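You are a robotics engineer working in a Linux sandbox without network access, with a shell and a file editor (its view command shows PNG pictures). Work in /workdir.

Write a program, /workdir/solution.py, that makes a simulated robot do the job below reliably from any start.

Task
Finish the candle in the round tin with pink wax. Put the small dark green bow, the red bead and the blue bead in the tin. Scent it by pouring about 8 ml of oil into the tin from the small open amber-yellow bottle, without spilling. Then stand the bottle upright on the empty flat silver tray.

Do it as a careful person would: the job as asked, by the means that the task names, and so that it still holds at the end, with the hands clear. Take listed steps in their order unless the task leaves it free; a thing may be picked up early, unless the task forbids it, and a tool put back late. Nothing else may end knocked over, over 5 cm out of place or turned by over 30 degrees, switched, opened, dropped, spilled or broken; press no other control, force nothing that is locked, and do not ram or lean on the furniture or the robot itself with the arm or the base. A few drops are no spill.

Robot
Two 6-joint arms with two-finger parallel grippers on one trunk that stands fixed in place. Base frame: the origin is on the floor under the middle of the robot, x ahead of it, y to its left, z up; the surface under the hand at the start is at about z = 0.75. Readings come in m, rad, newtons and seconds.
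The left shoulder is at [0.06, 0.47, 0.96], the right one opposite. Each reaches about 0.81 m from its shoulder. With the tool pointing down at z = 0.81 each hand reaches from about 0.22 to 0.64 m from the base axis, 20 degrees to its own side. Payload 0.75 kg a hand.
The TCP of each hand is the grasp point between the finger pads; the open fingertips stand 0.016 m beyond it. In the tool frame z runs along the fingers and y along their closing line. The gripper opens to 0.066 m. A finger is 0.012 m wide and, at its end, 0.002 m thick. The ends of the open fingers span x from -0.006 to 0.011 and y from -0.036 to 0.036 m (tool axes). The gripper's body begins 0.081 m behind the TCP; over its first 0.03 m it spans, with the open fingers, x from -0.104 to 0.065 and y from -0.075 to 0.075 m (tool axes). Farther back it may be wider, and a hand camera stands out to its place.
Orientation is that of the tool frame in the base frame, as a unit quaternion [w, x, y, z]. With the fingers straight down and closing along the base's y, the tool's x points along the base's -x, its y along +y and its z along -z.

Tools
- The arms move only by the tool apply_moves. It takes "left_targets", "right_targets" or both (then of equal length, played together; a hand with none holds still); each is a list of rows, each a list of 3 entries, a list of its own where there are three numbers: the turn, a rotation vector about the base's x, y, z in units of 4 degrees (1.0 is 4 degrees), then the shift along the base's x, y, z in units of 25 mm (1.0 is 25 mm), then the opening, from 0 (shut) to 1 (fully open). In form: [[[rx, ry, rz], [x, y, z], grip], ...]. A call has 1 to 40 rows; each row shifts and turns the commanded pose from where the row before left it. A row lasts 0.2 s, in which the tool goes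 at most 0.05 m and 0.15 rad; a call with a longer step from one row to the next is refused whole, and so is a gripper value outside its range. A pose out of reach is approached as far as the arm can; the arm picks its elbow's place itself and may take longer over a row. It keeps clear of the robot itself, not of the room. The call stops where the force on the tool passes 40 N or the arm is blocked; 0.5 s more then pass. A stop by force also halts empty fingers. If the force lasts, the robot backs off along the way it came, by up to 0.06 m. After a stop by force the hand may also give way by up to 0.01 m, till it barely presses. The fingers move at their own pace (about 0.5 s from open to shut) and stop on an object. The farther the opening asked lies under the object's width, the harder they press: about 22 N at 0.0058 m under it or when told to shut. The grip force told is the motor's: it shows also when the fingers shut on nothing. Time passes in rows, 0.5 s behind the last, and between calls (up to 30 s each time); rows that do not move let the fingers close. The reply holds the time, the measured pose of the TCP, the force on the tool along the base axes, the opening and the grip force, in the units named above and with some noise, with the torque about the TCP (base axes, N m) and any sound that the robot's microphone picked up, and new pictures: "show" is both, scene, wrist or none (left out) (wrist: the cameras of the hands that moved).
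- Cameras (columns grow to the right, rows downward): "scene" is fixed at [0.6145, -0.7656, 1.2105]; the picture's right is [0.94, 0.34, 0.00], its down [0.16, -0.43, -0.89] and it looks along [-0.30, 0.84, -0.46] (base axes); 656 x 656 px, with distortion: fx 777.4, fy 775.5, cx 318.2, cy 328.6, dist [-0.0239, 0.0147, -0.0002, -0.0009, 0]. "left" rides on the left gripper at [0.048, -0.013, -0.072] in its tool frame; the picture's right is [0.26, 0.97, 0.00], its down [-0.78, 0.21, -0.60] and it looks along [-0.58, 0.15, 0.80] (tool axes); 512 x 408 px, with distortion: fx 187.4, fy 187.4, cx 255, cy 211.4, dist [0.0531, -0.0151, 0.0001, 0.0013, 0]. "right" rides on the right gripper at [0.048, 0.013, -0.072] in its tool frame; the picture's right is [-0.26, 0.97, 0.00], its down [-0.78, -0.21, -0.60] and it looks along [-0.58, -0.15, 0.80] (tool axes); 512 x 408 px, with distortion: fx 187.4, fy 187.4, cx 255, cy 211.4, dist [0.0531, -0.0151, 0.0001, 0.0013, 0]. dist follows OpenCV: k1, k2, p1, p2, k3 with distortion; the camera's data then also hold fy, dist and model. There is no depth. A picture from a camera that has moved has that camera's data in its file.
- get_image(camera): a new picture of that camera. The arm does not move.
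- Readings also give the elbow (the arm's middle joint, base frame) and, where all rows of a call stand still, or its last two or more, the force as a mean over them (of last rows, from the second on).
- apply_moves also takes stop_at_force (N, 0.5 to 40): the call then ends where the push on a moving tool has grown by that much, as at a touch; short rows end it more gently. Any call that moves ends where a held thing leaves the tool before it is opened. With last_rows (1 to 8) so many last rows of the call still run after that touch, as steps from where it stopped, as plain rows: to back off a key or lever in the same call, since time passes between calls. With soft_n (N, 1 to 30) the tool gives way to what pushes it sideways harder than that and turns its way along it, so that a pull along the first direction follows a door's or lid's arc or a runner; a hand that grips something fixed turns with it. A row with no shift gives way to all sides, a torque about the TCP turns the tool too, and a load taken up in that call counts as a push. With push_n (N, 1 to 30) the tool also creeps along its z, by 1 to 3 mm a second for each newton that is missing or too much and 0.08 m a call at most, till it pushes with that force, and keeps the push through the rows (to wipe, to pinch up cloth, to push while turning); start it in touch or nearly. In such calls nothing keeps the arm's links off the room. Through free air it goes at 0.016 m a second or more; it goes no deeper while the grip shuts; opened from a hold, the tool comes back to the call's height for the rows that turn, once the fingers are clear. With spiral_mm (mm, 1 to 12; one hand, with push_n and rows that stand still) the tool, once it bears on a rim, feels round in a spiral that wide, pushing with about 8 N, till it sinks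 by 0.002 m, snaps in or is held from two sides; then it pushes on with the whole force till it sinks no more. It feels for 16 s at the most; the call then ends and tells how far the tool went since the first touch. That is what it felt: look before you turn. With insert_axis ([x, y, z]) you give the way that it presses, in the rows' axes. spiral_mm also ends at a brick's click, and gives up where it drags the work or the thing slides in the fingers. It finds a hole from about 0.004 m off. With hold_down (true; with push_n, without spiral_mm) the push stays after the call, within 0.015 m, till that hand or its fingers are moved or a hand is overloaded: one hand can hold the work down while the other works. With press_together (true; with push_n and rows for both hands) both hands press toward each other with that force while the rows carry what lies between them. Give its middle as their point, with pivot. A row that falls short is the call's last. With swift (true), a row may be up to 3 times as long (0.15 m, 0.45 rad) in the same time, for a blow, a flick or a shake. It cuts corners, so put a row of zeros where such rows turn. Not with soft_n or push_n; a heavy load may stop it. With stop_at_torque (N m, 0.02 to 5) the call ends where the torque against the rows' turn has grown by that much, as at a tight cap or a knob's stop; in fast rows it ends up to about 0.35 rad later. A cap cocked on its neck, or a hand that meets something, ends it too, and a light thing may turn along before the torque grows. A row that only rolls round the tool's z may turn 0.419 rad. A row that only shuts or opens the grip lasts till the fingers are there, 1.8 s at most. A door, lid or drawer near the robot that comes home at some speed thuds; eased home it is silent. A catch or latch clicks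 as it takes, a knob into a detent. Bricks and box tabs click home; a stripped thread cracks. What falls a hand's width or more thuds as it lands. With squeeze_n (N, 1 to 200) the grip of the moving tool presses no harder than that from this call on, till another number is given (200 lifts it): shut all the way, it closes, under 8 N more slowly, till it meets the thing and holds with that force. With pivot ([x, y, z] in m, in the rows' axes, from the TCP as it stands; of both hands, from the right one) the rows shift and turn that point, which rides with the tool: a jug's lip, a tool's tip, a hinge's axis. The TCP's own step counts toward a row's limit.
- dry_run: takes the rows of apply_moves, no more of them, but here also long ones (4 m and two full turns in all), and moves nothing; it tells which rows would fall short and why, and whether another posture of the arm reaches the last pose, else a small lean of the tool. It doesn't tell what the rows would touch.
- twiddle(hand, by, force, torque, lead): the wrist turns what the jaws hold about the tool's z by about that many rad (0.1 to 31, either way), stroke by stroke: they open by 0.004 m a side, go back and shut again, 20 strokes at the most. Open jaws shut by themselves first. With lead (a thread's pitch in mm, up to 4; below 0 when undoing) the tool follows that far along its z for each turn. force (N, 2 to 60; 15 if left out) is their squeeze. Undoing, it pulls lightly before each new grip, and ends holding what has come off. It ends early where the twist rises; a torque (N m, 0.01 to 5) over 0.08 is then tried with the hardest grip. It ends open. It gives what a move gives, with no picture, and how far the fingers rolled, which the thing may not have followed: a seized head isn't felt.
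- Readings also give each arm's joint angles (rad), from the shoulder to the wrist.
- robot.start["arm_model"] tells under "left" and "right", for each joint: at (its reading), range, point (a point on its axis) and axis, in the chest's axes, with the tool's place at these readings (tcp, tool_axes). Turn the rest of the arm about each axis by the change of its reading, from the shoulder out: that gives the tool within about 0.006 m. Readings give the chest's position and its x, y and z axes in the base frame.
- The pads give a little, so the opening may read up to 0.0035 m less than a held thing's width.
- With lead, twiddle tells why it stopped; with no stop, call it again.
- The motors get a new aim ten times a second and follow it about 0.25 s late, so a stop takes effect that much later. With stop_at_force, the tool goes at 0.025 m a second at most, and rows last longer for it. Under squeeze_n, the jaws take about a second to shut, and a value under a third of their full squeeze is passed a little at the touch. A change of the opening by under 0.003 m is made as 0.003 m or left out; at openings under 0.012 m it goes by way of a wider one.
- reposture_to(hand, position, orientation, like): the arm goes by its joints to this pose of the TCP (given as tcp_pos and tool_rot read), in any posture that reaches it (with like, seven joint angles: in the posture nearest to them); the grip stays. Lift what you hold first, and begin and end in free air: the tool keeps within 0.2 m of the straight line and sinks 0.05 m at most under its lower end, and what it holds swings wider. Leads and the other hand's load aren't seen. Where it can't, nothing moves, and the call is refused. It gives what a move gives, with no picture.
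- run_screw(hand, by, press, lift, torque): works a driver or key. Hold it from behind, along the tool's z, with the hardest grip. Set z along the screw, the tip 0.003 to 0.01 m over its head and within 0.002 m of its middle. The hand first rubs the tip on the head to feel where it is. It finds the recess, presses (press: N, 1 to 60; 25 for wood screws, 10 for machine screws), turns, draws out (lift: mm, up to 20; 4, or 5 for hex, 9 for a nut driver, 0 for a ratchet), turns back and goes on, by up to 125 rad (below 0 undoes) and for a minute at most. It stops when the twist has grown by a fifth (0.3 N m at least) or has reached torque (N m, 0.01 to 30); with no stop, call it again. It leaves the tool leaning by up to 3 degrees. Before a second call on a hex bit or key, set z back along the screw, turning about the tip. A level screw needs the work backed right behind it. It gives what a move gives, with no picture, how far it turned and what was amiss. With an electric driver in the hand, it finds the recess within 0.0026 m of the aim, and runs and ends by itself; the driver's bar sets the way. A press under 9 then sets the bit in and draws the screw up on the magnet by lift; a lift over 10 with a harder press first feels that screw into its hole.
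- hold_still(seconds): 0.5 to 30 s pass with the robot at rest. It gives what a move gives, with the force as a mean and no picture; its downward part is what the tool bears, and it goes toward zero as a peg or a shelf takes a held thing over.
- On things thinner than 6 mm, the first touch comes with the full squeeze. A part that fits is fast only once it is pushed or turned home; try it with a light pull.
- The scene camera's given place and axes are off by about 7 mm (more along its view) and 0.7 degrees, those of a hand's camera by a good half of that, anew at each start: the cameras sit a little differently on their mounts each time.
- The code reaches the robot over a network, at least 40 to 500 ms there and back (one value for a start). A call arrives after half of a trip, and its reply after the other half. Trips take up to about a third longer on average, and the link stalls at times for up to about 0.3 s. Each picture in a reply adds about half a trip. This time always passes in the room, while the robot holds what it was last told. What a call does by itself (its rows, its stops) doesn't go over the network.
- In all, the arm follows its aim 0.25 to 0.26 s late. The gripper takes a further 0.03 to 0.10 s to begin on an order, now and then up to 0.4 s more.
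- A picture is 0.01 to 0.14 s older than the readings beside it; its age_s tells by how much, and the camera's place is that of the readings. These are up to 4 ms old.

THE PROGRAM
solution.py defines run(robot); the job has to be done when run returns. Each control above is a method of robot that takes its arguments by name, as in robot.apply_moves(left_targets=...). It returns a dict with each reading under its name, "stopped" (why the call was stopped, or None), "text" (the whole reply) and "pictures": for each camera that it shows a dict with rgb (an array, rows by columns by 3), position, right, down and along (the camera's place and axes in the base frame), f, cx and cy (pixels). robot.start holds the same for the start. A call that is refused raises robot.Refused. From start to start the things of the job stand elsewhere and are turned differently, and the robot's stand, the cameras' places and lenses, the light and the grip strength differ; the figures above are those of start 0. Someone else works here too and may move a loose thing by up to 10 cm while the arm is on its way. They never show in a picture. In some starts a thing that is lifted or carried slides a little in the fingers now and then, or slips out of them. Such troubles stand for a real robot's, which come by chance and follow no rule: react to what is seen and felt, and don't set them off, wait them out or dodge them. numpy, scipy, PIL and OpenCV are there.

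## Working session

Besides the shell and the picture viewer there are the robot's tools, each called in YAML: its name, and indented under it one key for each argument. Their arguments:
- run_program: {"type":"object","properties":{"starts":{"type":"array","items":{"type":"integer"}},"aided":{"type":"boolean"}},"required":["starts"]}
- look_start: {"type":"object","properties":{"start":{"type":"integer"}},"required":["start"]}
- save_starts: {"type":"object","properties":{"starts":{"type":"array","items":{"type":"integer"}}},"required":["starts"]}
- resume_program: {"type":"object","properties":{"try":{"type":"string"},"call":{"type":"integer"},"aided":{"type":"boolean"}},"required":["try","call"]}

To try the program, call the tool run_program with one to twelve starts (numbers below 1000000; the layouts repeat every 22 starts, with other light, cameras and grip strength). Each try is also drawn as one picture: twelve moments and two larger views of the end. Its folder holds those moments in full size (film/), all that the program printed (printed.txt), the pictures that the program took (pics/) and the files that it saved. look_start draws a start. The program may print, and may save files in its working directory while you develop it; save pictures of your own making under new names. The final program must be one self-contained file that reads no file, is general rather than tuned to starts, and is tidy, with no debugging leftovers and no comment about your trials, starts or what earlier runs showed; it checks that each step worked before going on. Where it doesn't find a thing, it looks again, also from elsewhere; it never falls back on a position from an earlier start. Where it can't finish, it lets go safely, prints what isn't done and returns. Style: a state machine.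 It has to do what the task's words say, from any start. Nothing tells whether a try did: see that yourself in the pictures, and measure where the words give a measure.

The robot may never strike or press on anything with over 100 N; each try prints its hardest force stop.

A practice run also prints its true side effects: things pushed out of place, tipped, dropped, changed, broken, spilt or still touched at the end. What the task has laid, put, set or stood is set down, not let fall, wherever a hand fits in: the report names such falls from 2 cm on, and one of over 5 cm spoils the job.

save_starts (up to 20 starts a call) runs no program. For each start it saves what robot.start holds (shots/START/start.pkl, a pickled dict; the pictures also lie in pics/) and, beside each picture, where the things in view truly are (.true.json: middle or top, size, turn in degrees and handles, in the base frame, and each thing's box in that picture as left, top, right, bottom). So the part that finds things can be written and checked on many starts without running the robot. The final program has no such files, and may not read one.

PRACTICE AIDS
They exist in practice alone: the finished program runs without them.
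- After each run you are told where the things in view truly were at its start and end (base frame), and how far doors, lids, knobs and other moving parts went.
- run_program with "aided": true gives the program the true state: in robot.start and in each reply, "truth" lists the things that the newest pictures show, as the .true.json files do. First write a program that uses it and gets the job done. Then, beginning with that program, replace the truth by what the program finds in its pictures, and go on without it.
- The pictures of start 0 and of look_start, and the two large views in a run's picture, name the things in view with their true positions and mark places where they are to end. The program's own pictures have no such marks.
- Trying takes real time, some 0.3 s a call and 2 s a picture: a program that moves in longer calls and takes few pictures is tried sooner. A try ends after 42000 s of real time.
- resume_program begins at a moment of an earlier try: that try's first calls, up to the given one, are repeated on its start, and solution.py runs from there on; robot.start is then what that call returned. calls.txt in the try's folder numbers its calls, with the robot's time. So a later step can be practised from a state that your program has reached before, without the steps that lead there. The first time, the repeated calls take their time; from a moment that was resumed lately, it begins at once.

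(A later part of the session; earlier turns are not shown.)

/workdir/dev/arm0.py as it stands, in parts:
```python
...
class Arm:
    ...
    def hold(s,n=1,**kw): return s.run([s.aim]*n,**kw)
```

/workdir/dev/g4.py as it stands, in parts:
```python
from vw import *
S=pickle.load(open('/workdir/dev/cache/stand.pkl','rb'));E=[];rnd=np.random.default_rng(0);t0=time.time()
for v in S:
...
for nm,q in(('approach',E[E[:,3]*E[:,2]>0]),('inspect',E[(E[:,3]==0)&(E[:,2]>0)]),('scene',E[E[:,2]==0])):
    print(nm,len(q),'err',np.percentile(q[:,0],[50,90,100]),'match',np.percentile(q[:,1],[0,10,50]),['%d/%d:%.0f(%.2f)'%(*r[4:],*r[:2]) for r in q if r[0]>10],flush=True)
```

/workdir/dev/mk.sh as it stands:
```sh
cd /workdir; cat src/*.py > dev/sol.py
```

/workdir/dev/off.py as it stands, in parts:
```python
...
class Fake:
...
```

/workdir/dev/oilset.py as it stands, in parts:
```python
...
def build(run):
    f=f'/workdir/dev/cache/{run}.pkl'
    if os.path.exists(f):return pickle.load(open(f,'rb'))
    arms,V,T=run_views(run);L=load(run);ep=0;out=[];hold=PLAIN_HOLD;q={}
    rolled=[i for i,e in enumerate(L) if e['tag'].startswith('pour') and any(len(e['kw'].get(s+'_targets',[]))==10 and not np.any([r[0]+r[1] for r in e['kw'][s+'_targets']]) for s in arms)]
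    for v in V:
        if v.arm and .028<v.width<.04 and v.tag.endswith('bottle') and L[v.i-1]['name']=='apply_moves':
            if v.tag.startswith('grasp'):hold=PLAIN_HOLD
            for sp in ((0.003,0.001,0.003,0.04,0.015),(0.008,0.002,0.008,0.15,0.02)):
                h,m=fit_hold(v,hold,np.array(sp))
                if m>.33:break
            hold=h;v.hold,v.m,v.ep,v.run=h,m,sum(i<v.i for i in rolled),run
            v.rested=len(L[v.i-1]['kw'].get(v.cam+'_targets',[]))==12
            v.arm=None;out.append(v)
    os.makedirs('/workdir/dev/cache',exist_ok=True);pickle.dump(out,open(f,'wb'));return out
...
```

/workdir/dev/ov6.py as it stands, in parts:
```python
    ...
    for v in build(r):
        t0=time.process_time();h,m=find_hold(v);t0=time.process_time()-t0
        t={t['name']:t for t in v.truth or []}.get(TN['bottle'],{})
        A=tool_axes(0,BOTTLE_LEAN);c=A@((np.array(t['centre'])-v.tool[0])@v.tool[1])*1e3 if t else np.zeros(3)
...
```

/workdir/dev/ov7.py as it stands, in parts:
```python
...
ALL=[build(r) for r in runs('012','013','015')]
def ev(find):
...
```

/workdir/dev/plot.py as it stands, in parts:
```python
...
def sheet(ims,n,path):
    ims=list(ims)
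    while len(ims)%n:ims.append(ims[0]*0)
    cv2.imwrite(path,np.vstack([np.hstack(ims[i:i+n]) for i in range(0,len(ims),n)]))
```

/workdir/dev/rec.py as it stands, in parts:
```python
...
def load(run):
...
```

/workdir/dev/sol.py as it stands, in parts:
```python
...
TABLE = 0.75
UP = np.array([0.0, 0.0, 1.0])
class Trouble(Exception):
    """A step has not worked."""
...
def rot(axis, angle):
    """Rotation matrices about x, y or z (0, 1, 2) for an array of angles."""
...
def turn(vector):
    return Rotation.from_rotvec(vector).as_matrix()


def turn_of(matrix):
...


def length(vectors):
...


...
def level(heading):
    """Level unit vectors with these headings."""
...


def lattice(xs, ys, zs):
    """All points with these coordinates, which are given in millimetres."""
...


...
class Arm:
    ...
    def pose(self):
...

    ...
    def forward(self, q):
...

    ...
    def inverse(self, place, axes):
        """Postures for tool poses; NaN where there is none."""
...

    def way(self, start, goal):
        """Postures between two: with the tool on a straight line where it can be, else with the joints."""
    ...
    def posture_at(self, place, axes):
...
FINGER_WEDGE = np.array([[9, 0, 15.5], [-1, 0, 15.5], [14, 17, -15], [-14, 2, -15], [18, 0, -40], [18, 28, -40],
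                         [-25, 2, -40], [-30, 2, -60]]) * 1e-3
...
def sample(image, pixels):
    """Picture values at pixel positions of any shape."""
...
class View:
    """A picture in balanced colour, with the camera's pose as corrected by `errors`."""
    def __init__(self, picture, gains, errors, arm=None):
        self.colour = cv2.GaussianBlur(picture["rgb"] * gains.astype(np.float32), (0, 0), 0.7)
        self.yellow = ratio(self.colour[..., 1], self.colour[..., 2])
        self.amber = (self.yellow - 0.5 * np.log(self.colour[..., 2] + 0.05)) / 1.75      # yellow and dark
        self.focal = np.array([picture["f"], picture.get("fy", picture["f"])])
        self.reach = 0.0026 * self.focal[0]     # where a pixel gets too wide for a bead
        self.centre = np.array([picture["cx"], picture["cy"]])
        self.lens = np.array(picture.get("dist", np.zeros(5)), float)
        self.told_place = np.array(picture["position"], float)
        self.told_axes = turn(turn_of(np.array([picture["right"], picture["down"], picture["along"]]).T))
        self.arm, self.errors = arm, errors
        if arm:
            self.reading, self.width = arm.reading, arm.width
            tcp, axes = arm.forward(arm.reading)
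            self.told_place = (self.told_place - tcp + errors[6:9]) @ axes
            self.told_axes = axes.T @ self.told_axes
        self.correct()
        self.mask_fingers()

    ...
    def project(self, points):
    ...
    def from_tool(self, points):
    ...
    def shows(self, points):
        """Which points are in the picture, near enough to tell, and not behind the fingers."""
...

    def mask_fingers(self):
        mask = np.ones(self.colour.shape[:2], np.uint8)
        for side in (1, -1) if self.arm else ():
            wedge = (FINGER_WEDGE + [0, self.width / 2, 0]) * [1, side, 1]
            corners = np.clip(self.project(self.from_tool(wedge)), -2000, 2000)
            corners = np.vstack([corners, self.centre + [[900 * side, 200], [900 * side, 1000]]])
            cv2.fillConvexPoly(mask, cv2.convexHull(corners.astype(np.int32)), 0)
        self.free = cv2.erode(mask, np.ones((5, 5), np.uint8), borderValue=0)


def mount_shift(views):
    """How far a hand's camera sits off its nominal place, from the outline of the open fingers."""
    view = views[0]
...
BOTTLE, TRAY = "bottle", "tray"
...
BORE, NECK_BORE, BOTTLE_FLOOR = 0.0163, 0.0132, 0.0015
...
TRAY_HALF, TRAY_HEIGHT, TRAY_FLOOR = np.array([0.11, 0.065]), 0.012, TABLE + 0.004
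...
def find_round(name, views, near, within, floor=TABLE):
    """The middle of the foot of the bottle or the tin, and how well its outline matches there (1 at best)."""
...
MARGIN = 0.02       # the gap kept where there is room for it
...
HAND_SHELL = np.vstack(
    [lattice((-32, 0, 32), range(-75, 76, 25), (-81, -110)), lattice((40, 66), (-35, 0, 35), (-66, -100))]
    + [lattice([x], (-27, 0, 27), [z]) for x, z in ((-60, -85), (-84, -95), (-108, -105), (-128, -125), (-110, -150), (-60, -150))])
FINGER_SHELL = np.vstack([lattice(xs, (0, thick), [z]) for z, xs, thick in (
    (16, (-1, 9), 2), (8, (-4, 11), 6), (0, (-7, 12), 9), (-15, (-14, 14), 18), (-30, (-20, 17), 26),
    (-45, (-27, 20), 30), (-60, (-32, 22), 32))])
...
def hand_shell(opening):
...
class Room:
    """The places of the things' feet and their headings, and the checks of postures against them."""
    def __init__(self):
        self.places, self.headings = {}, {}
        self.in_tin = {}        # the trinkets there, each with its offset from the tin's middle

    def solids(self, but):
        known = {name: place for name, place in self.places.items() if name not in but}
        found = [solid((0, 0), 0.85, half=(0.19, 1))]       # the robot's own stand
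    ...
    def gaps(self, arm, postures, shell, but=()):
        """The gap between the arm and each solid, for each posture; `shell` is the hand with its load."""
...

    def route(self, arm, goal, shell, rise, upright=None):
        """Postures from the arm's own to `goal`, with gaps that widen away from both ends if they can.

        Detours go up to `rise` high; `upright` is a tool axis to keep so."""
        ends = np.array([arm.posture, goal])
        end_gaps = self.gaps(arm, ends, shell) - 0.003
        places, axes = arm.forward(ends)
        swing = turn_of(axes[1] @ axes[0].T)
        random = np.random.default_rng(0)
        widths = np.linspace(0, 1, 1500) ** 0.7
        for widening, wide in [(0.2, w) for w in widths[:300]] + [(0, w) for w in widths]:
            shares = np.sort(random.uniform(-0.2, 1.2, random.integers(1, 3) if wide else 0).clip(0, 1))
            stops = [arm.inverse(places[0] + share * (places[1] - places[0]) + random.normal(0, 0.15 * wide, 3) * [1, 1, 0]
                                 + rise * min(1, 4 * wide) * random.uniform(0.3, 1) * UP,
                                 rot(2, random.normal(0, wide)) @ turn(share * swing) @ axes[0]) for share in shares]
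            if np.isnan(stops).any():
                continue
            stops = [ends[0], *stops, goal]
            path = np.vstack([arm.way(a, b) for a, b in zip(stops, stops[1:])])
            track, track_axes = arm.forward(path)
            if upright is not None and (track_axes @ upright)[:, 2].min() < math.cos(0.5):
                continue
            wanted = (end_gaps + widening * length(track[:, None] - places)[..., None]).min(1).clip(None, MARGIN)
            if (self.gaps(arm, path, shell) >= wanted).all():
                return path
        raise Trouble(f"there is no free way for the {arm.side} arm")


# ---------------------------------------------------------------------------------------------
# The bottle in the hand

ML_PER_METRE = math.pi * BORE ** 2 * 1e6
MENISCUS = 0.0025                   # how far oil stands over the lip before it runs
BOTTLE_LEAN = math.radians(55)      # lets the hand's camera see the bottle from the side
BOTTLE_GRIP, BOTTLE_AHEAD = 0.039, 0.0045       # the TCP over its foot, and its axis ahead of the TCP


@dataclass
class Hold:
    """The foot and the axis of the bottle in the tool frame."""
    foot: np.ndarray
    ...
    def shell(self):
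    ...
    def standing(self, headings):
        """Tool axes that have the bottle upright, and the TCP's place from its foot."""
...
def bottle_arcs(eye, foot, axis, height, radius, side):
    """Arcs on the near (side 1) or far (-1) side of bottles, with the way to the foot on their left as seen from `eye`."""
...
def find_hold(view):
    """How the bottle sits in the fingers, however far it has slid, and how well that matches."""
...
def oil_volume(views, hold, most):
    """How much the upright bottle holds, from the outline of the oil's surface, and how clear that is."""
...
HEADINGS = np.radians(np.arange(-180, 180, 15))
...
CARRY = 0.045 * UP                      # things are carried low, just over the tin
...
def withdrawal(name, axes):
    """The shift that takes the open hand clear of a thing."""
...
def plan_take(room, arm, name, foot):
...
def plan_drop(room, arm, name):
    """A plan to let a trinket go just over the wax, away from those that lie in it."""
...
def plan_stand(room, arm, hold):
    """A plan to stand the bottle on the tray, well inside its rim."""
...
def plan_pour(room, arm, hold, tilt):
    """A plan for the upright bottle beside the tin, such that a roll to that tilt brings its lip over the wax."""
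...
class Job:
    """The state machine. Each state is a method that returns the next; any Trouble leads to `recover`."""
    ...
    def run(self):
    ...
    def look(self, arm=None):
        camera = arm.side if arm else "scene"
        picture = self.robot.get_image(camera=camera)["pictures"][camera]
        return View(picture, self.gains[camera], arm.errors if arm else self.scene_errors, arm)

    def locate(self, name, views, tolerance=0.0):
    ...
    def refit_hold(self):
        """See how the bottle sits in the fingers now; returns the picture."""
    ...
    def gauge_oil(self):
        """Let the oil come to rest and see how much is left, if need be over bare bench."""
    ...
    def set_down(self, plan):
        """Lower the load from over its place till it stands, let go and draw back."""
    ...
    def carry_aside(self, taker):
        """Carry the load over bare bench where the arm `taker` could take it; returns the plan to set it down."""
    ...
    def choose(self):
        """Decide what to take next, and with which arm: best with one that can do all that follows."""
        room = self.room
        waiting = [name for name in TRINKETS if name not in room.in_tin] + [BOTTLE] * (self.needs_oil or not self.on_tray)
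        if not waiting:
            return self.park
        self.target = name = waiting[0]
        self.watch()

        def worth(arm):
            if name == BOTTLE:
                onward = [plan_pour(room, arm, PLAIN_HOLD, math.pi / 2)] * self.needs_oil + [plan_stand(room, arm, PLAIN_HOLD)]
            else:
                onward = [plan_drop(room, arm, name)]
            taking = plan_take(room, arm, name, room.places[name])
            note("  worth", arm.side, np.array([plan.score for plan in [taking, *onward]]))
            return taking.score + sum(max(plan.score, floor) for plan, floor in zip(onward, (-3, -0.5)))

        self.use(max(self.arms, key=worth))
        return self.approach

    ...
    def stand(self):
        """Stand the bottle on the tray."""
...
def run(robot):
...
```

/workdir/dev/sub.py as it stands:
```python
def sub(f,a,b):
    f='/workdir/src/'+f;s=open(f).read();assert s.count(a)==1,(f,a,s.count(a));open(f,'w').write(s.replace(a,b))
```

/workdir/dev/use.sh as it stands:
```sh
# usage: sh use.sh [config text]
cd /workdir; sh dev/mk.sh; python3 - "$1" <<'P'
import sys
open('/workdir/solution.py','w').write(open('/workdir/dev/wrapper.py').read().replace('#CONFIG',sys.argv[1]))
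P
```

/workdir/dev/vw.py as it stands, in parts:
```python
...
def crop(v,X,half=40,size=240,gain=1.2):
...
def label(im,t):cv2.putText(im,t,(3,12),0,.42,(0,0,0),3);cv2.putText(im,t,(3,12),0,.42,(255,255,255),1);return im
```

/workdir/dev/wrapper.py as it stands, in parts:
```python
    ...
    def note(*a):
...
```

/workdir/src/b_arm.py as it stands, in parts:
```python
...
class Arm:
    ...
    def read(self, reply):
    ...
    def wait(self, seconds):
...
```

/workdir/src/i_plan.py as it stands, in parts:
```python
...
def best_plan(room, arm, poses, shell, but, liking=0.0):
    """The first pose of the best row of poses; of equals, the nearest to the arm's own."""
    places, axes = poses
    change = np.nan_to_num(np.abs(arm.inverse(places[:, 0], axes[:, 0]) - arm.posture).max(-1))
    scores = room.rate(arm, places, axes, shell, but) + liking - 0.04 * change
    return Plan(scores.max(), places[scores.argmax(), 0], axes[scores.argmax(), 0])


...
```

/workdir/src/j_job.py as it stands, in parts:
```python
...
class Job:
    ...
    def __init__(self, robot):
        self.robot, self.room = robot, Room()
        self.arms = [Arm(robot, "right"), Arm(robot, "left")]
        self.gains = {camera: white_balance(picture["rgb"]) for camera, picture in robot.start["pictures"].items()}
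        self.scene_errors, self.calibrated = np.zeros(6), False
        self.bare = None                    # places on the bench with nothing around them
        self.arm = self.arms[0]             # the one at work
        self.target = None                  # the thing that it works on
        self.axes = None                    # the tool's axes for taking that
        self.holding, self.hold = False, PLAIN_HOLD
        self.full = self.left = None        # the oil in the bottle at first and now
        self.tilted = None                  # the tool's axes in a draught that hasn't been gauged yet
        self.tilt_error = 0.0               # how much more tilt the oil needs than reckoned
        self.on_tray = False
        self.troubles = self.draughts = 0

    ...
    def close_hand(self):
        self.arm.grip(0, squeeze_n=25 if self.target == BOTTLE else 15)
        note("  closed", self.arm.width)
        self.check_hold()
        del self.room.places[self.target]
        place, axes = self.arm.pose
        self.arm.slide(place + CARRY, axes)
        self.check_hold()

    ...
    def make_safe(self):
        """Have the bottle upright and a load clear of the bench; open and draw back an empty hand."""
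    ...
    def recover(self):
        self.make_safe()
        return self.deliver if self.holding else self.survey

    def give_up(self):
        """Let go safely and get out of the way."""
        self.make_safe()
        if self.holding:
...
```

View /workdir/viz/a.png

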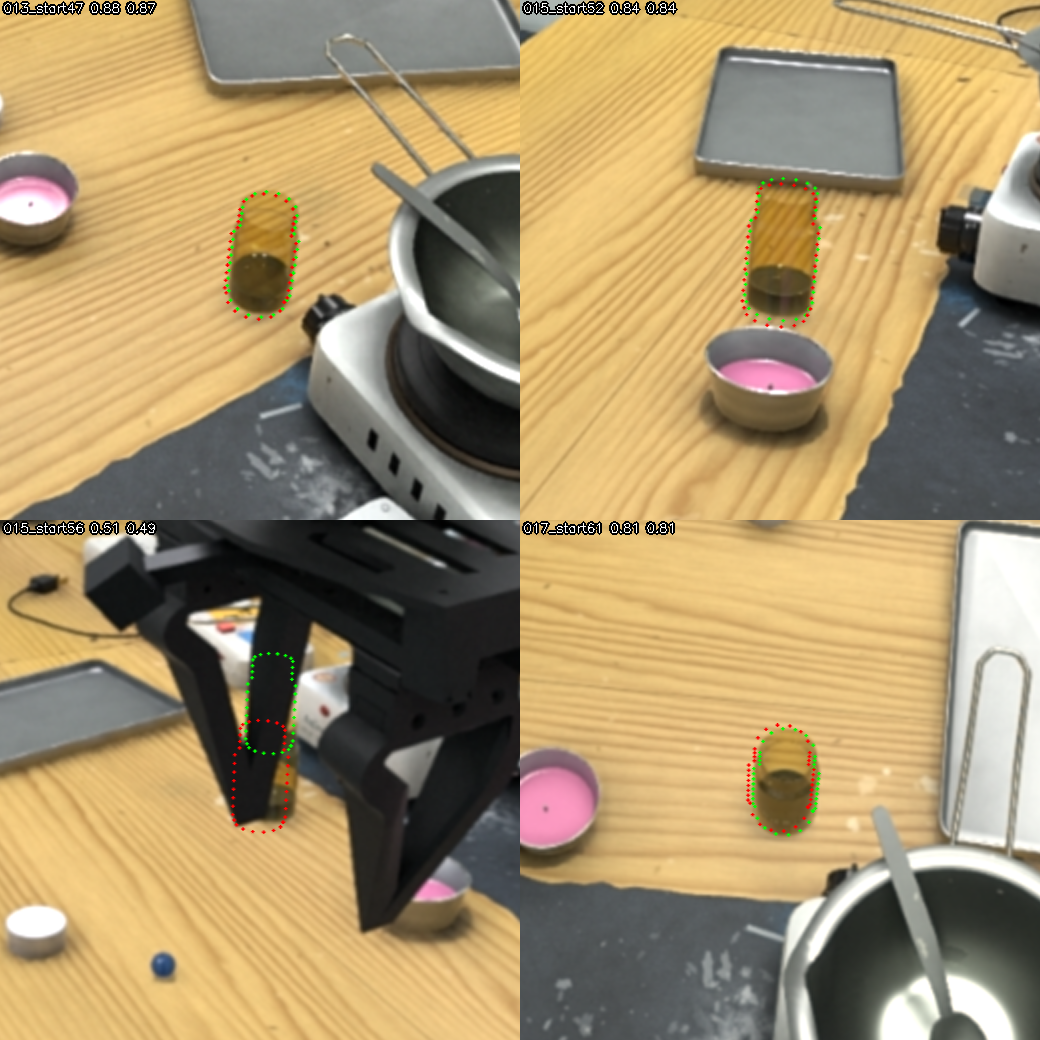

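```bash
cd /workdir/dev; cat > g5.py <<'E'
from oilset import *
import re
src=open('ov7.py').read();exec(src[src.index('ALL='):src.index('K=[')])
S=pickle.load(open('/workdir/dev/cache/stand.pkl','rb'))
F={'A':lambda y,d:(y+.5*d)/1.75,'B':lambda y,d:(y+.5*d*np.clip(y/.35,0,1))/1.75,'C':lambda y,d:(y+.5*d*np.clip(y/.2,0,1))/1.75,'D':lambda y,d:(y+.7*d*np.clip(y/.3,0,1))/2.2}
for k in sys.argv[1]:
    for v in S+sum(ALL,[]):v.amber=F[k](v.yellow,-np.log(v.colour[...,2]+.05))
    E=[];rnd=np.random.default_rng(0)
    for v in S:
        if not v.shows(v.foot+[0,0,.03]):continue
        p,m=find_round(BOTTLE,[v],v.foot+.05*level(rnd.uniform(0,7)),.125,TRAY_FLOOR if v.foot[2]>.752 else TABLE);E.append((length((p-v.foot)[:2])*1e3,m,v.isarm,v.tag[0]=='a',int(v.run[-2:]),v.i))
    E=np.array(E)
    for nm,q in(('approach',E[E[:,3]*E[:,2]>0]),('inspect',E[(E[:,3]==0)&(E[:,2]>0)]),('scene',E[E[:,2]==0])):
        print(k,nm,len(q),'err',np.percentile(q[:,0],[50,90,100]),'match',np.percentile(q[:,1],[0,10,50]),['%d/%d:%.0f(%.2f)'%(*r[4:],*r[:2]) for r in q if r[0]>13],flush=True)
    print(k,ev(find_hold),flush=True)
E
python3 g5.py AC > /tmp/a & python3 g5.py BD > /tmp/b; wait; cat /tmp/a /tmp/b
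```

```text
A approach 48 err [ 7.86 11.91 16.26] match [0.56 0.61 0.8 ] ['56/122:16(0.76)']
A inspect 33 err [ 6.96  9.79 16.61] match [0.5  0.75 0.87] ['56/201:17(0.83)']
A scene 24 err [  5.15   7.88 125.26] match [0.51 0.78 0.87] ['56/36:125(0.51)']
A match 0.59 min 0.40 vol sd 0.235 pos sd [0.97 1.22 0.65] ['50/161', '57/181']
C approach 48 err [ 6.88 11.87 16.57] match [0.59 0.67 0.84] ['56/122:17(0.77)']
C inspect 33 err [ 6.51  9.28 15.43] match [0.6  0.8  0.91] ['56/201:15(0.85)']
C scene 24 err [ 5.13  7.82 66.8 ] match [0.41 0.78 0.88] ['56/36:67(0.41)']
C match 0.65 min 0.45 vol sd 0.227 pos sd [0.97 1.21 0.64] ['50/161', '57/181']
B approach 48 err [ 7.24 11.75 16.79] match [0.62 0.76 0.86] ['56/122:17(0.81)']
B inspect 33 err [  7.09  11.52 125.04] match [0.38 0.73 0.88] ['56/201:17(0.86)', '59/163:125(0.38)']
B scene 24 err [ 5.03  7.9  27.12] match [0.43 0.8  0.87] ['56/36:27(0.43)']
B match 0.65 min 0.44 vol sd 0.281 pos sd [0.97 1.22 0.66] ['50/161', '54/258', '57/181']
D approach 48 err [ 7.36 11.79 17.09] match [0.62 0.73 0.85] ['56/122:17(0.79)']
D inspect 33 err [  7.02  11.27 125.22] match [0.38 0.73 0.88] ['54/265:13(0.91)', '56/201:17(0.85)', '59/163:125(0.38)']
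D scene 24 err [ 4.97  7.87 26.84] match [0.41 0.78 0.87] ['56/36:27(0.41)']
D match 0.65 min 0.45 vol sd 0.259 pos sd [0.97 1.22 0.64] ['50/161', '57/181']
```

```bash
cd /workdir/dev; python3 - <<'E'
from sub import sub
sub('c_view.py','''        self.amber = (self.yellow - 0.5 * np.log(self.colour[..., 2] + 0.05)) / 1.75      # yellow and dark
''','''        self.amber = (self.yellow - 0.5 * np.log(self.colour[..., 2] + 0.05) * (self.yellow / 0.2).clip(0, 1)) / 1.75
''')
sub('c_view.py','''    def mask_fingers(self):
        mask = np.ones(self.colour.shape[:2], np.uint8)
        for side in (1, -1) if self.arm else ():
            wedge = (FINGER_WEDGE + [0, self.width / 2, 0]) * [1, side, 1]
            corners = np.clip(self.project(self.from_tool(wedge)), -2000, 2000)
            corners = np.vstack([corners, self.centre + [[900 * side, 200], [900 * side, 1000]]])
            cv2.fillConvexPoly(mask, cv2.convexHull(corners.astype(np.int32)), 0)
        self.free = cv2.erode(mask, np.ones((5, 5), np.uint8), borderValue=0)
''','''    def mask_fingers(self):
        self.free = np.pad(np.ones(np.subtract(self.colour.shape[:2], 4), np.uint8), 2)
        for side in (1, -1) if self.arm else ():
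            wedge = self.from_tool((FINGER_WEDGE + [0, self.width / 2, 0]) * [1, side, 1])
            self.hide(np.vstack([self.project(wedge), self.centre + [[900 * side, 200], [900 * side, 1000]]]))

    def hide(self, pixels):
        """Disregard all that lies between these pixels."""
        hull = cv2.convexHull(np.clip(pixels, -2000, 2000).astype(np.int32))
        cv2.fillConvexPoly(self.free, hull, 0)
        cv2.polylines(self.free, [hull], True, 0, 4)
''')
sub('j_job.py','''        return View(picture, self.gains[camera], arm.errors if arm else self.scene_errors, arm)
''','''        view = View(picture, self.gains[camera], arm.errors if arm else self.scene_errors, arm)
        for place, axes, width in [] if arm else [(*other.pose, other.width) for other in self.arms]:
            finger = FINGER_SHELL + [0, width / 2, 0]
            for part in (HAND_SHELL, finger, finger * [1, -1, 1]):
                view.hide(view.project(place + part @ axes.T))
        return view
''')
E
sh mk.sh; grep -n -A4 "== stand" ../runs/017_start65/out.txt | head -8;  cat > st.py <<'E'
from vw import *
import sol
def state(run,call):
    L=load(run);rb=Fake({**L[0]['r']});job=Job(rb)
    name,d,arms,i=pickle.loads(pickle.load(open(f'/workdir/runs/{run}/states.pkl','rb'))[call])
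    job.__dict__.update(d);job.arm=job.arms[i]
    for a,x in zip(job.arms,arms):a.__dict__.update(x)
    return job
E
python3 - <<'E'
from st import *
job=state('017_start65',int([l for l in open('/workdir/runs/017_start65/out.txt') if l.startswith('== stand')][0].split()[-3]))
a=job.arm;p=plan_stand(job.room,a,job.hold);print(p.score,a.posture,a.pose[0],np.degrees(np.arctan2(*a.pose[1][1::-1,2])),a.inverse(p.place+CARRY,p.axes),p.place,np.degrees(np.arctan2(*p.axes[1::-1,2])))
print({k:v.round(3) for k,v in job.room.places.items()})
# feasible headings over the bench
for x in np.arange(.6,.2,-.05):
    print('%.2f'%x,*['%10s'%(lambda h:'%d..%d'%(h.min(),h.max()) if len(h) else '')(np.degrees(HEADINGS)[~np.isnan(a.inverse(np.array([x,y,.835]),job.hold.standing(HEADINGS)[0])[:,0])].round()) for y in np.arange(.2,-.25,-.05)])
E
```

```text
228:== stand bottle right call 215 cpu 34
229-TROUBLE there is no free way for the right arm
230-== recover bottle right call 215 cpu 36
231-== deliver bottle right call 217 cpu 36
232-  NOT SEEN tin scene [496.74 -92.01] moved [0.27 5.14] 0.35
--
234:== stand bottle right call 218 cpu 36
235-TROUBLE there is no free way for the right arm
0.6300331573788214 [ 0.96  0.87  1.24 -1.07  1.2   1.98] [ 0.5  -0.12  0.84] -29.691401455610702 [ 1.01  0.89  1.19  1.2   0.48 -1.5 ] [0.34 0.15 0.8 ] 90.0
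{'pot': array([0.7 , 0.08, 0.88]), 'tin': array([ 0.5 , -0.1 ,  0.75]), 'tray': array([0.32, 0.22, 0.75]), 'cap': array([ 0.36, -0.04,  0.75]), 'pale bead': array([ 0.48, -0.25,  0.75])}
0.60                                                 15..60      0..75    -15..75    -30..90    -45..90
0.55                                      30..75      0..75    -15..90   -30..105   -45..105   -45..105
0.50                           30..75     15..90     0..105   -15..105   -30..120   -45..120   -60..135
0.45                45..60     15..90     0..105   -15..120   -30..120   -45..135   -60..135   -75..150
0.40                30..90    15..105     0..120   -15..135   -30..135   -60..150   -75..165  -180..165
0.35     60..75    30..105    15..120   -15..135   -30..135   -45..150   -60..165  -180..165  -180..165
0.30     45..90    30..120     0..135   -15..135   -30..150   -45..165  -180..165  -180..165  -180..165
0.25    45..105    15..120     0..135   -15..150   -30..165  -180..165  -180..165  -180..165  -180..165
```

```bash
cd /workdir/dev; cp sol.py /tmp/sol_old.py; python3 - <<'E'
from sub import sub
s=open('/workdir/src/g_room.py').read();i=s.index('    def route(')
s=s[:i]+'''    def route(self, arm, goal, shell, rise, upright=None):
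        """Postures from the arm's own to `goal`, with gaps that widen away from both ends if they can.

        Trees of ways grow from both ends till they meet. Detours go up to `rise` high; `upright` is a tool axis to keep so."""
        ends = np.array([arm.posture, goal])
        end_gaps = self.gaps(arm, ends, shell) - 0.003
        places, axes = arm.forward(ends)
        swing = turn_of(axes[1] @ axes[0].T)

        def clear(path):
            track, track_axes = arm.forward(path)
            if upright is not None and (track_axes @ upright)[:, 2].min() < math.cos(0.5):
                return False
            wanted = (end_gaps + widening * length(track[:, None] - places)[..., None]).min(1).clip(None, MARGIN)
            return (self.gaps(arm, path, shell) >= wanted).all()

        def grown(tree, stop):
            for path in (tree[0], *sorted(tree[1:], key=lambda path: length(path[-1] - stop))[:2]):
                onward = arm.way(path[-1], stop)
                if clear(onward):
                    tree.append(np.vstack([path, onward[1:]]))
                    return tree[-1]
            return None

        for widening, widths in ((0.2, np.linspace(0, 0.5, 300)), (0, np.linspace(0, 1.2, 900))):
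            if clear(arm.way(*ends)):
                return arm.way(*ends)
            trees = [ends[:1]], [ends[1:]]
            for wide in widths ** 0.7:
                share = np.clip(self.random.uniform(-0.2, 1.2), 0, 1)
                detour = self.random.normal(0, 0.15 * wide, 3) * [1, 1, 0] + rise * min(1, 4 * wide) * self.random.uniform(0.3, 1) * UP
                stop = arm.inverse(places[0] + share * (places[1] - places[0]) + detour,
                                   rot(2, self.random.normal(0, wide)) @ turn(share * swing) @ axes[0])
                if not np.isnan(stop).any():
                    there, back = grown(trees[0], stop), grown(trees[1], stop)
                    if there is not None and back is not None:
                        return np.vstack([there, back[-2::-1]])
        self.shunned.append(goal)
        raise Trouble(f"there is no free way for the {arm.side} arm")


'''
open('/workdir/src/g_room.py','w').write(s)
sub('g_room.py','''from the tin's middle
''','''from the tin's middle
        self.shunned = []       # postures that have led to trouble since a thing was last put down
        self.random = np.random.default_rng(0)
''')
E
sh mk.sh; cat > rt.py <<'E'
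from st import *
import importlib.util
sp=importlib.util.spec_from_file_location('old','/tmp/sol_old.py');old=importlib.util.module_from_spec(sp);sp.loader.exec_module(old)
for run in [os.path.basename(d) for d in sorted(glob.glob('/workdir/runs/017*'))]:
    ST=pickle.load(open(f'/workdir/runs/{run}/states.pkl','rb'));job=state(run,0);o=[];lines=[l.split() for l in open(f'/workdir/runs/{run}/out.txt') if l.startswith('==')];seen=set()
    for l in lines:
        call=int(l[-3]);nm=l[1]
        if nm not in('approach','drop','pour','stand') or (nm,l[2]) in seen:continue
        seen.add((nm,l[2]));name,d,arms,i=pickle.loads(ST[call]);job.__dict__.update(d);job.arm=a=job.arms[i]
        for b,x in zip(job.arms,arms):b.__dict__.update(x)
        r=job.room;r.shunned=[];r.random=np.random.default_rng(0);T=job.target
        if nm=='approach':p=plan_take(r,a,T,r.places[T]);g=p.place+withdrawal(T,p.axes)
        if nm=='drop':p=plan_drop(r,a,T);g=p.place+.02*UP
        if nm=='pour':p=plan_pour(r,a,job.hold,1.55);g=p.place
        if nm=='stand':p=plan_stand(r,a,job.hold);g=p.place+CARRY
        if not p:continue
        wb=job.holding and T==BOTTLE;args=(a,a.posture_at(g,p.axes),job.hold.shell() if wb else hand_shell(.05),.02 if job.holding else .2,job.hold.axis if wb else None);s=nm[:2]
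        for f in(old.Room.route,Room.route):
            t=time.process_time()
            try:P=f(r,*args);s+=' %.0f/%.1f'%(length(np.diff(a.forward(P)[0],axis=0)).sum()*100,np.abs(np.diff(P,axis=0)).max(1).sum())
            except Exception as e:s+=' FAIL'
            t=time.process_time()-t
            if t>.5:s+='(%.1fs)'%t
        o.append(s)
    print(run[-2:],' | '.join(o))
E
python3 rt.py
```

```text
54 ap 48/1.5 48/1.5 | dr 9/0.3 9/0.3 | ap 15/3.0 15/3.0 | dr 13/0.6 13/0.6 | ap 22/2.3 22/2.3 | dr 22/0.8 23/0.7 | ap 41/2.3 41/2.3 | po 15/0.3 15/0.3 | st 24/0.5 25/0.6
55 ap 41/1.3 41/1.3 | dr 22/0.5 22/0.5 | ap 29/0.6 29/0.6 | dr 32/0.8 31/0.9 | ap 25/0.7 25/0.7 | dr 25/0.8 25/1.0 | ap 40/2.3 40/2.3 | po 18/0.8 18/0.8 | st 44/1.9 43/1.5
60 ap 34/1.0 34/1.0 | dr 11/0.5 12/0.5 | ap 12/1.0 12/1.0 | dr 12/1.1 13/1.2 | ap 17/0.6 17/0.6 | dr 8/1.4 8/1.4 | ap 44/2.6 44/2.6 | po 14/0.7 14/0.8 | st 31/1.6(0.5s) 39/1.2(0.5s)
61 ap 26/0.7 26/0.7 | dr 24/0.9 23/0.9 | ap 28/1.0 28/1.0 | dr 26/0.9 26/0.9 | ap 10/0.2 10/0.2 | dr 11/0.8 10/0.8 | ap 14/2.2 14/2.2 | po 17/0.3 17/0.3 | st 38/0.7 36/0.6
62 ap 25/0.7 25/0.7 | dr 25/0.9 24/1.0 | ap 31/2.3 31/2.3 | dr 31/1.6 29/1.6 | ap 13/0.3 13/0.3 | dr 14/1.1 14/1.1 | ap 14/2.8 14/2.8 | po 16/0.3 16/0.3
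63 ap 34/1.1 34/1.1 | dr 13/0.5 12/0.4 | ap 18/0.8 18/0.8 | dr 16/0.8 17/0.8 | ap 22/0.4 22/0.4 | dr 22/0.5 22/0.4 | ap 16/2.1 13/2.1 | po 13/0.2 13/0.2
64 ap 38/1.7 38/1.7 | dr 18/0.6 17/0.6 | ap 25/1.1 25/1.1 | dr 24/0.9 24/0.9 | ap 16/0.3 16/0.3 | dr 17/0.9 17/1.0 | ap 46/2.2 46/2.2 | po 9/0.5 10/0.6 | st 38/1.5 39/1.4
65 ap 31/1.1 31/1.1 | dr 20/1.0 19/0.9 | ap 12/0.5 12/0.5 | dr 14/0.6 17/0.5 | ap 16/0.3 16/0.3 | dr 19/1.5 17/1.5 | ap 8/1.1 8/1.1 | po 13/0.5 13/0.5 | st FAIL(2.2s) 43/4.6
```

```bash
cd /workdir/dev; python3 - <<'E'
from sub import sub
sub('g_room.py','''        self.shunned = []       # postures that have led to trouble since a thing was last put down
        self.random = np.random.default_rng(0)
''','''        self.random = np.random.default_rng(0)
        self.whim = np.zeros(3)     # a liking for some headings, so that a step that has failed is tried another way
''')
sub('g_room.py','''        self.shunned.append(goal)
''','')
sub('i_plan.py','''+ liking - 0.04 * change''','''+ liking - 0.04 * change + axes[:, 0, :, 1] @ room.whim''')
sub('j_job.py','''        self.make_safe()
        return self.deliver if self.holding else self.survey
''','''        self.make_safe()
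        self.room.whim = 0.15 * level(self.room.random.uniform(0, 2 * math.pi))
        if not self.holding:
            return self.survey
        return self.deliver if self.troubles < self.troubles_at_lift + 2 else self.regrip
''')
sub('j_job.py','''self.troubles = self.draughts = 0''','''self.troubles = self.troubles_at_lift = self.draughts = 0''')
sub('j_job.py','''        del self.room.places[self.target]
''','''        del self.room.places[self.target]
        self.troubles_at_lift = self.troubles
''')
s=open('oilset.py').read()
i=s.index("            if v.tag.startswith('grasp')");j=s.index("            hold=h;")
open('oilset.py','w').write(s[:i]+"            h,m=find_hold(v)\n"+s[j:])
E
sh mk.sh; rm cache/01*; python3 oilset.py 017 013 > /tmp/a & python3 oilset.py 012 015 >/tmp/b; wait; head -75 /tmp/a | cut -c1-150
cat > ov9.py <<'E'
from oilset import *
def show(items,dots_on=False,n=6):
    ims=[]
    for run,ids in items:
        for v in build(run):
            if ids(v):
                h=v.hold;foot=v.from_tool(h.foot);ax=v.tool[1]@h.axis
                im,dots=crop(v,foot+ax*.005,half=40,size=250,gain=1/np.percentile(sample(v.colour,v.project(foot+lattice(range(-16,17,2),range(-16,17,2),[4]))),97)*.8)
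                vol,m=oil_volume([v],h,14)
                dots(bottle_arcs(v.place,(foot+ax*(BOTTLE_FLOOR+vol/ML_PER_METRE))[None],UP,0,BORE,1)[0][::8],(0,0,255));dots(bottle_arcs(v.place,(foot+ax*(BOTTLE_FLOOR+vol/ML_PER_METRE))[None],UP,0,BORE,-1)[0][::8],(0,0,255))
                dots(bottle_arcs(v.place,foot[None],ax[None],0,BORE,1)[0][::8],(0,255,0))
                ims.append(label(im,'%s %d ep%d %.2f (%.2f)'%(run[-2:],v.i,v.ep,vol,m)))
    sheet(ims,n,'/workdir/viz/a.png')
if __name__=='__main__':show([('017_start54',lambda v:v.ep>0),('017_start62',lambda v:v.ep>1),('015_start56',lambda v:v.ep>1),('017_start61',lambda v:v.ep>1)])
E
python3 ov9.py
```

```text
017_start54
   0 178:10.52(0.93) 181*:10.64(0.93) 184:10.94(0.91)
   1 194*:7.30(0.82)
   2 204*:3.39(0.72)
   3 214*:3.54(0.82)
   4 227*:1.62(0.57)
   5 238*:3.44(0.70)
   6 248*:3.46(0.48) 252*:0.79(0.64) 255:6.29(0.28)
017_start55
   0 132:10.69(0.90) 135*:10.69(0.89) 138:10.16(0.95)
   1 148*:6.07(0.92)
   2 160*:3.38(0.75) 181:3.22(0.72) 184:3.57(0.84)
   3 194*:2.63(0.71) 197:2.72(0.50)
017_start60
   0 287:10.69(0.90) 290*:10.64(0.89) 293:10.68(0.84)
   1 305*:6.45(0.88)
   2 317*:3.65(0.79)
   3 330*:2.84(0.77) 333:2.67(0.67)
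017_start61
   0 328:11.23(0.91) 331*:11.08(0.90) 334:10.63(0.90)
   1 344*:5.96(0.94)
   2 355*:3.22(0.88)
   3 366*:3.36(0.92)
   4 377*:3.29(0.90)
   5 387*:2.44(0.87) 390:2.35(0.82)
017_start62
   0 122:10.56(0.91) 125*:10.53(0.94) 128:10.52(0.85)
   1 138*:7.46(0.89)
   2 149*:3.43(0.85)
   3 159*:0.95(0.57) 163*:3.07(0.87) 185:2.87(0.71) 188:3.32(0.87)
017_start63
   0 118:10.03(0.88) 121*:10.69(0.88) 124:10.74(0.96)
   1 134*:6.68(0.86)
   2 145*:3.40(0.75) 166:3.36(0.83) 169:3.36(0.75)
017_start64
   0 129:10.81(0.84) 132*:10.84(0.84) 135:10.94(0.91)
   1 147*:6.12(0.78)
   2 157*:3.68(0.76)
   3 168*:2.96(0.77) 171:2.45(0.80)
017_start65
   0 178:10.61(0.96) 181*:10.52(0.96) 184:10.43(0.84)
   1 194*:6.01(0.82)
   2 205*:3.09(0.71)
   3 214*:2.41(0.66)
013_start46
   0 127:10.60(0.74) 130*:10.68(0.84) 133:10.24(0.97)
   1 143*:5.52(0.86)
   2 154*:3.24(0.80) 157:3.30(0.70)
013_start47
   0 117:10.50(0.83) 120*:10.50(0.84) 123:10.39(0.79)
   1 135*:5.87(0.71)
   2 145*:4.59(0.78)
   3 154*:3.55(0.61)
   4 165*:2.31(0.54) 168:2.03(0.26)
013_start48
   0 123:10.98(0.73) 126*:10.76(0.92) 129:10.26(0.95)
   1 141*:5.94(0.81)
   2 156*:2.63(0.65) 160:2.95(0.58)
013_start49
   0 126:10.80(0.93) 129*:10.77(0.93) 132:10.75(0.93)
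   1 143*:7.24(0.89)
   2 154*:3.46(0.80) 157:3.32(0.78)
013_start50
   0 123:10.89(0.88) 126*:10.78(0.85) 129:10.86(0.85)
   1 138*:7.37(0.83)
   2 147*:5.98(0.85)
   3 158*:1.06(0.49) 161:0.99(0.34)
013_start51
   0 121:10.76(0.88) 124*:10.65(0.88) 127:10.26(0.95)
   1 136*:5.58(0.93)
   2 145*:5.78(0.89) 148:4.74(0.57) 150:5.93(0.78)
   3 158*:0.57(0.29) 161:1.05(0.30) 164:2.26(0.45)
   4 175*:0.66(0.28) 201:12.76(0.39) 204:0.96(0.24) 206*:0.92(0.32)
   5 216*:1.60(0.31) 238:1.62(0.28) 241:1.96(0.21)
   6 249*:1.61(0.20) 255*:0.56(0.30) 261*:0.67(0.24)
```

View /workdir/viz/a.png

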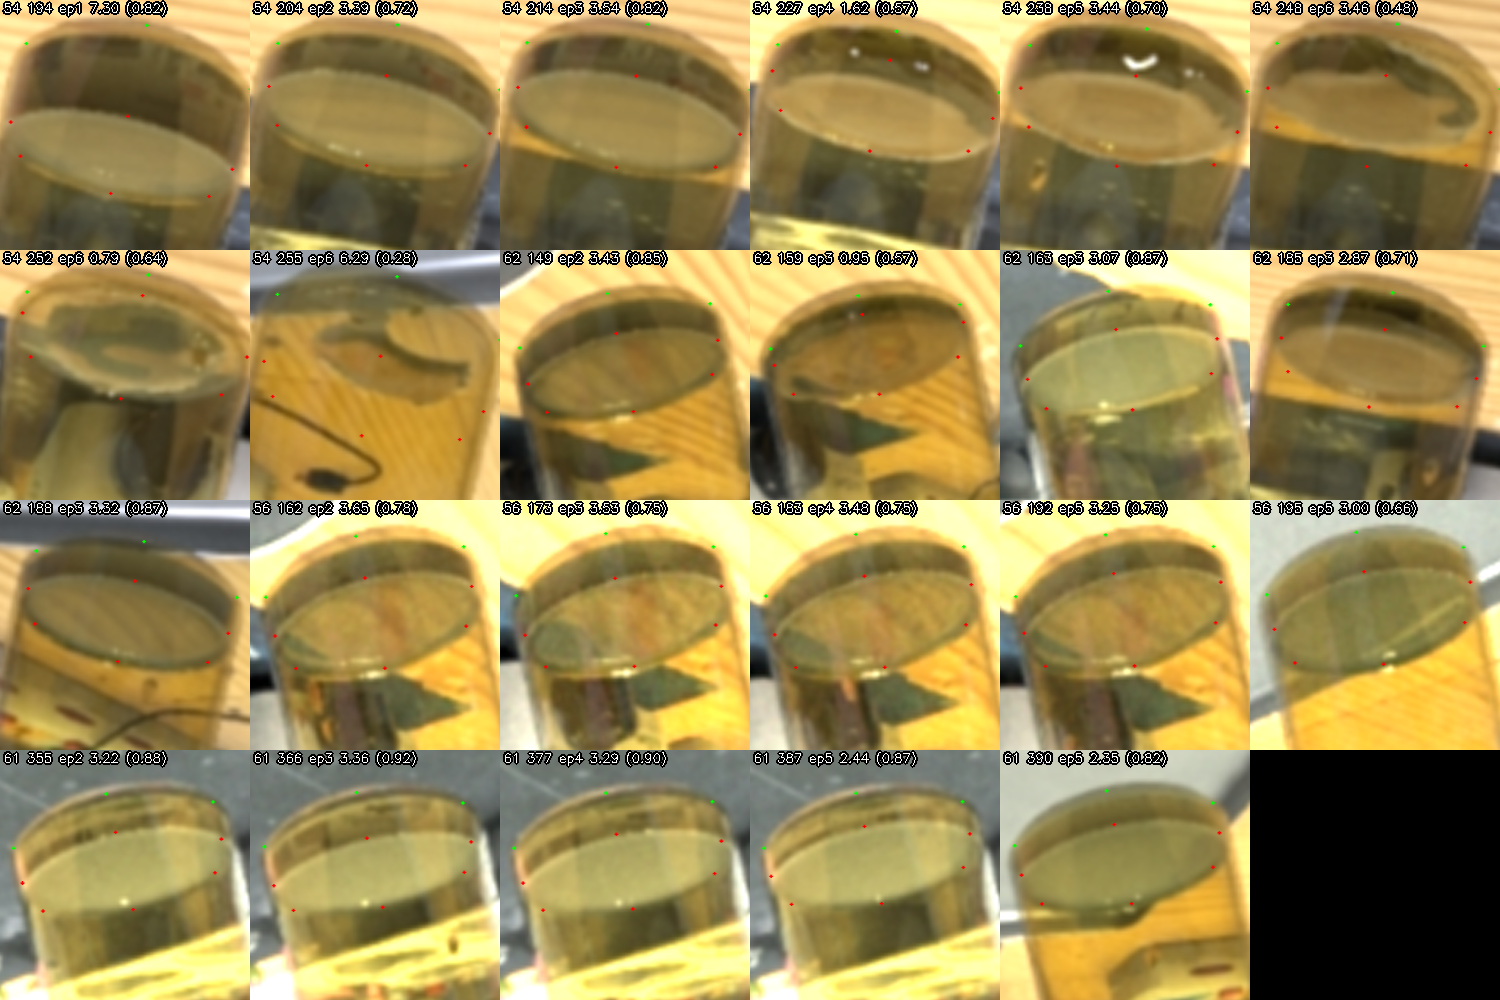

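```bash
cd /workdir/dev; python3 - <<'E'
from off import *
L=load('017_start54');print([t for t in L[194]['r']['truth'] if 'tin' in t['name'] or 'bottle' in t['name']])
E
cat > /tmp/cfg.py <<'E'
def patch(job):
    k=int(os.getcwd().split('start')[-1]) if 'start' in os.getcwd() else None
    import hashlib
    n=len(os.listdir('/tmp/cnt'));open(f'/tmp/cnt/{n}','w')
    # aims in readings
    keeps=[[6.8,4.2],[6.8,3.6],[7.5,5,3.3],[6.8,2.7],[6],[6.8,3.2],[6.8,2.3],[8],[6.8,4.8],[6.8,3.0],[6.8,1.6],[6.8,3.9]][n%12]
    sol.note('  keeps',keeps,n);print('keeps',keeps)
    locate=job.locate;fake=[]
    job.locate=lambda name,*a:True if fake and name==sol.TIN else locate(name,*a)
    choose=job.choose
    def choose2():
        r=job.room
        if not fake:
            r.in_tin={n:np.zeros(3) for n in sol.TRINKETS};fake.append(1)
            others=np.array([p for n,p in r.places.items()])
            best=None
            for s in job.bare[np.argsort(sol.length(job.bare-r.places[sol.BOTTLE]))][:200:3]:
                if sol.length((others-s)[:,:2]).min()>.1 and s[0]>.3:
                    old=r.places[sol.TIN];r.places[sol.TIN]=s
                    if any(sol.plan_pour(r,a,sol.PLAIN_HOLD,1.57).score>.7 and sol.plan_take(r,a,sol.BOTTLE,r.places[sol.BOTTLE]).score>.5 for a in job.arms):break
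                    r.places[sol.TIN]=old
        return choose()
    choose2.__name__='choose';job.choose=choose2
    pour=job.pour
    def pour2():
        if job.full is None or job.tilted is not None:job.gauge_oil()
        if job.draughts>=len(keeps):
            a=job.arm;o=[job.left];job.carry_aside(a)
            for _ in range(2):
                a.wait(2.4);v=[job.refit_hold(),job.look(a)];o.append(sol.oil_volume(v,job.hold,13)[0])
            print('full %.2f'%job.full,'left',np.round(o,2));job.set_down(job.carry_aside(a));return None
        sol.DOSE=job.poured+(job.left-keeps[job.draughts])/(0.95 if job.poured>1 else .5);sol.DOSE_SLACK=-5
        return pour()
    pour2.__name__='pour';job.pour=pour2
E
mkdir -p /tmp/cnt; rm -f /tmp/cnt/*; sh use.sh "$(cat /tmp/cfg.py)"; python3 -c "import sys;sys.path.insert(0,'/workdir');import solution"
```

```text
[{'name': 'candle tin', 'centre': [0.395, -0.064, 0.763], 'size': [0.058, 0.056, 0.026], 'yaw': 144.0, 'tilt': 0, 'foot_top_z': [0.75, 0.776]}, {'name': 'yellow fragrance oil bottle', 'centre': [0.425, -0.04, 0.82], 'size': [0.035, 0.035, 0.067], 'yaw': -137.0, 'tilt': 2, 'foot_top_z': [0.786, 0.854]}, {'name': 'yellow fragrance oil bottle cap', 'centre': [0.31, 0.01, 0.757], 'size': [0.037, 0.035, 0.015], 'yaw': -90.0, 'tilt': 0, 'foot_top_z': [0.75, 0.765]}, {'name': 'steel melting pot', 'centre': [0.619, 0.129, 0.85], 'size': [0.148, 0.287, 0.06], 'yaw': -97.0, 'tilt': 0, 'foot_top_z': [0.82, 0.88], 'handles': [[0.529, 0.14, 0.875]]}]
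```

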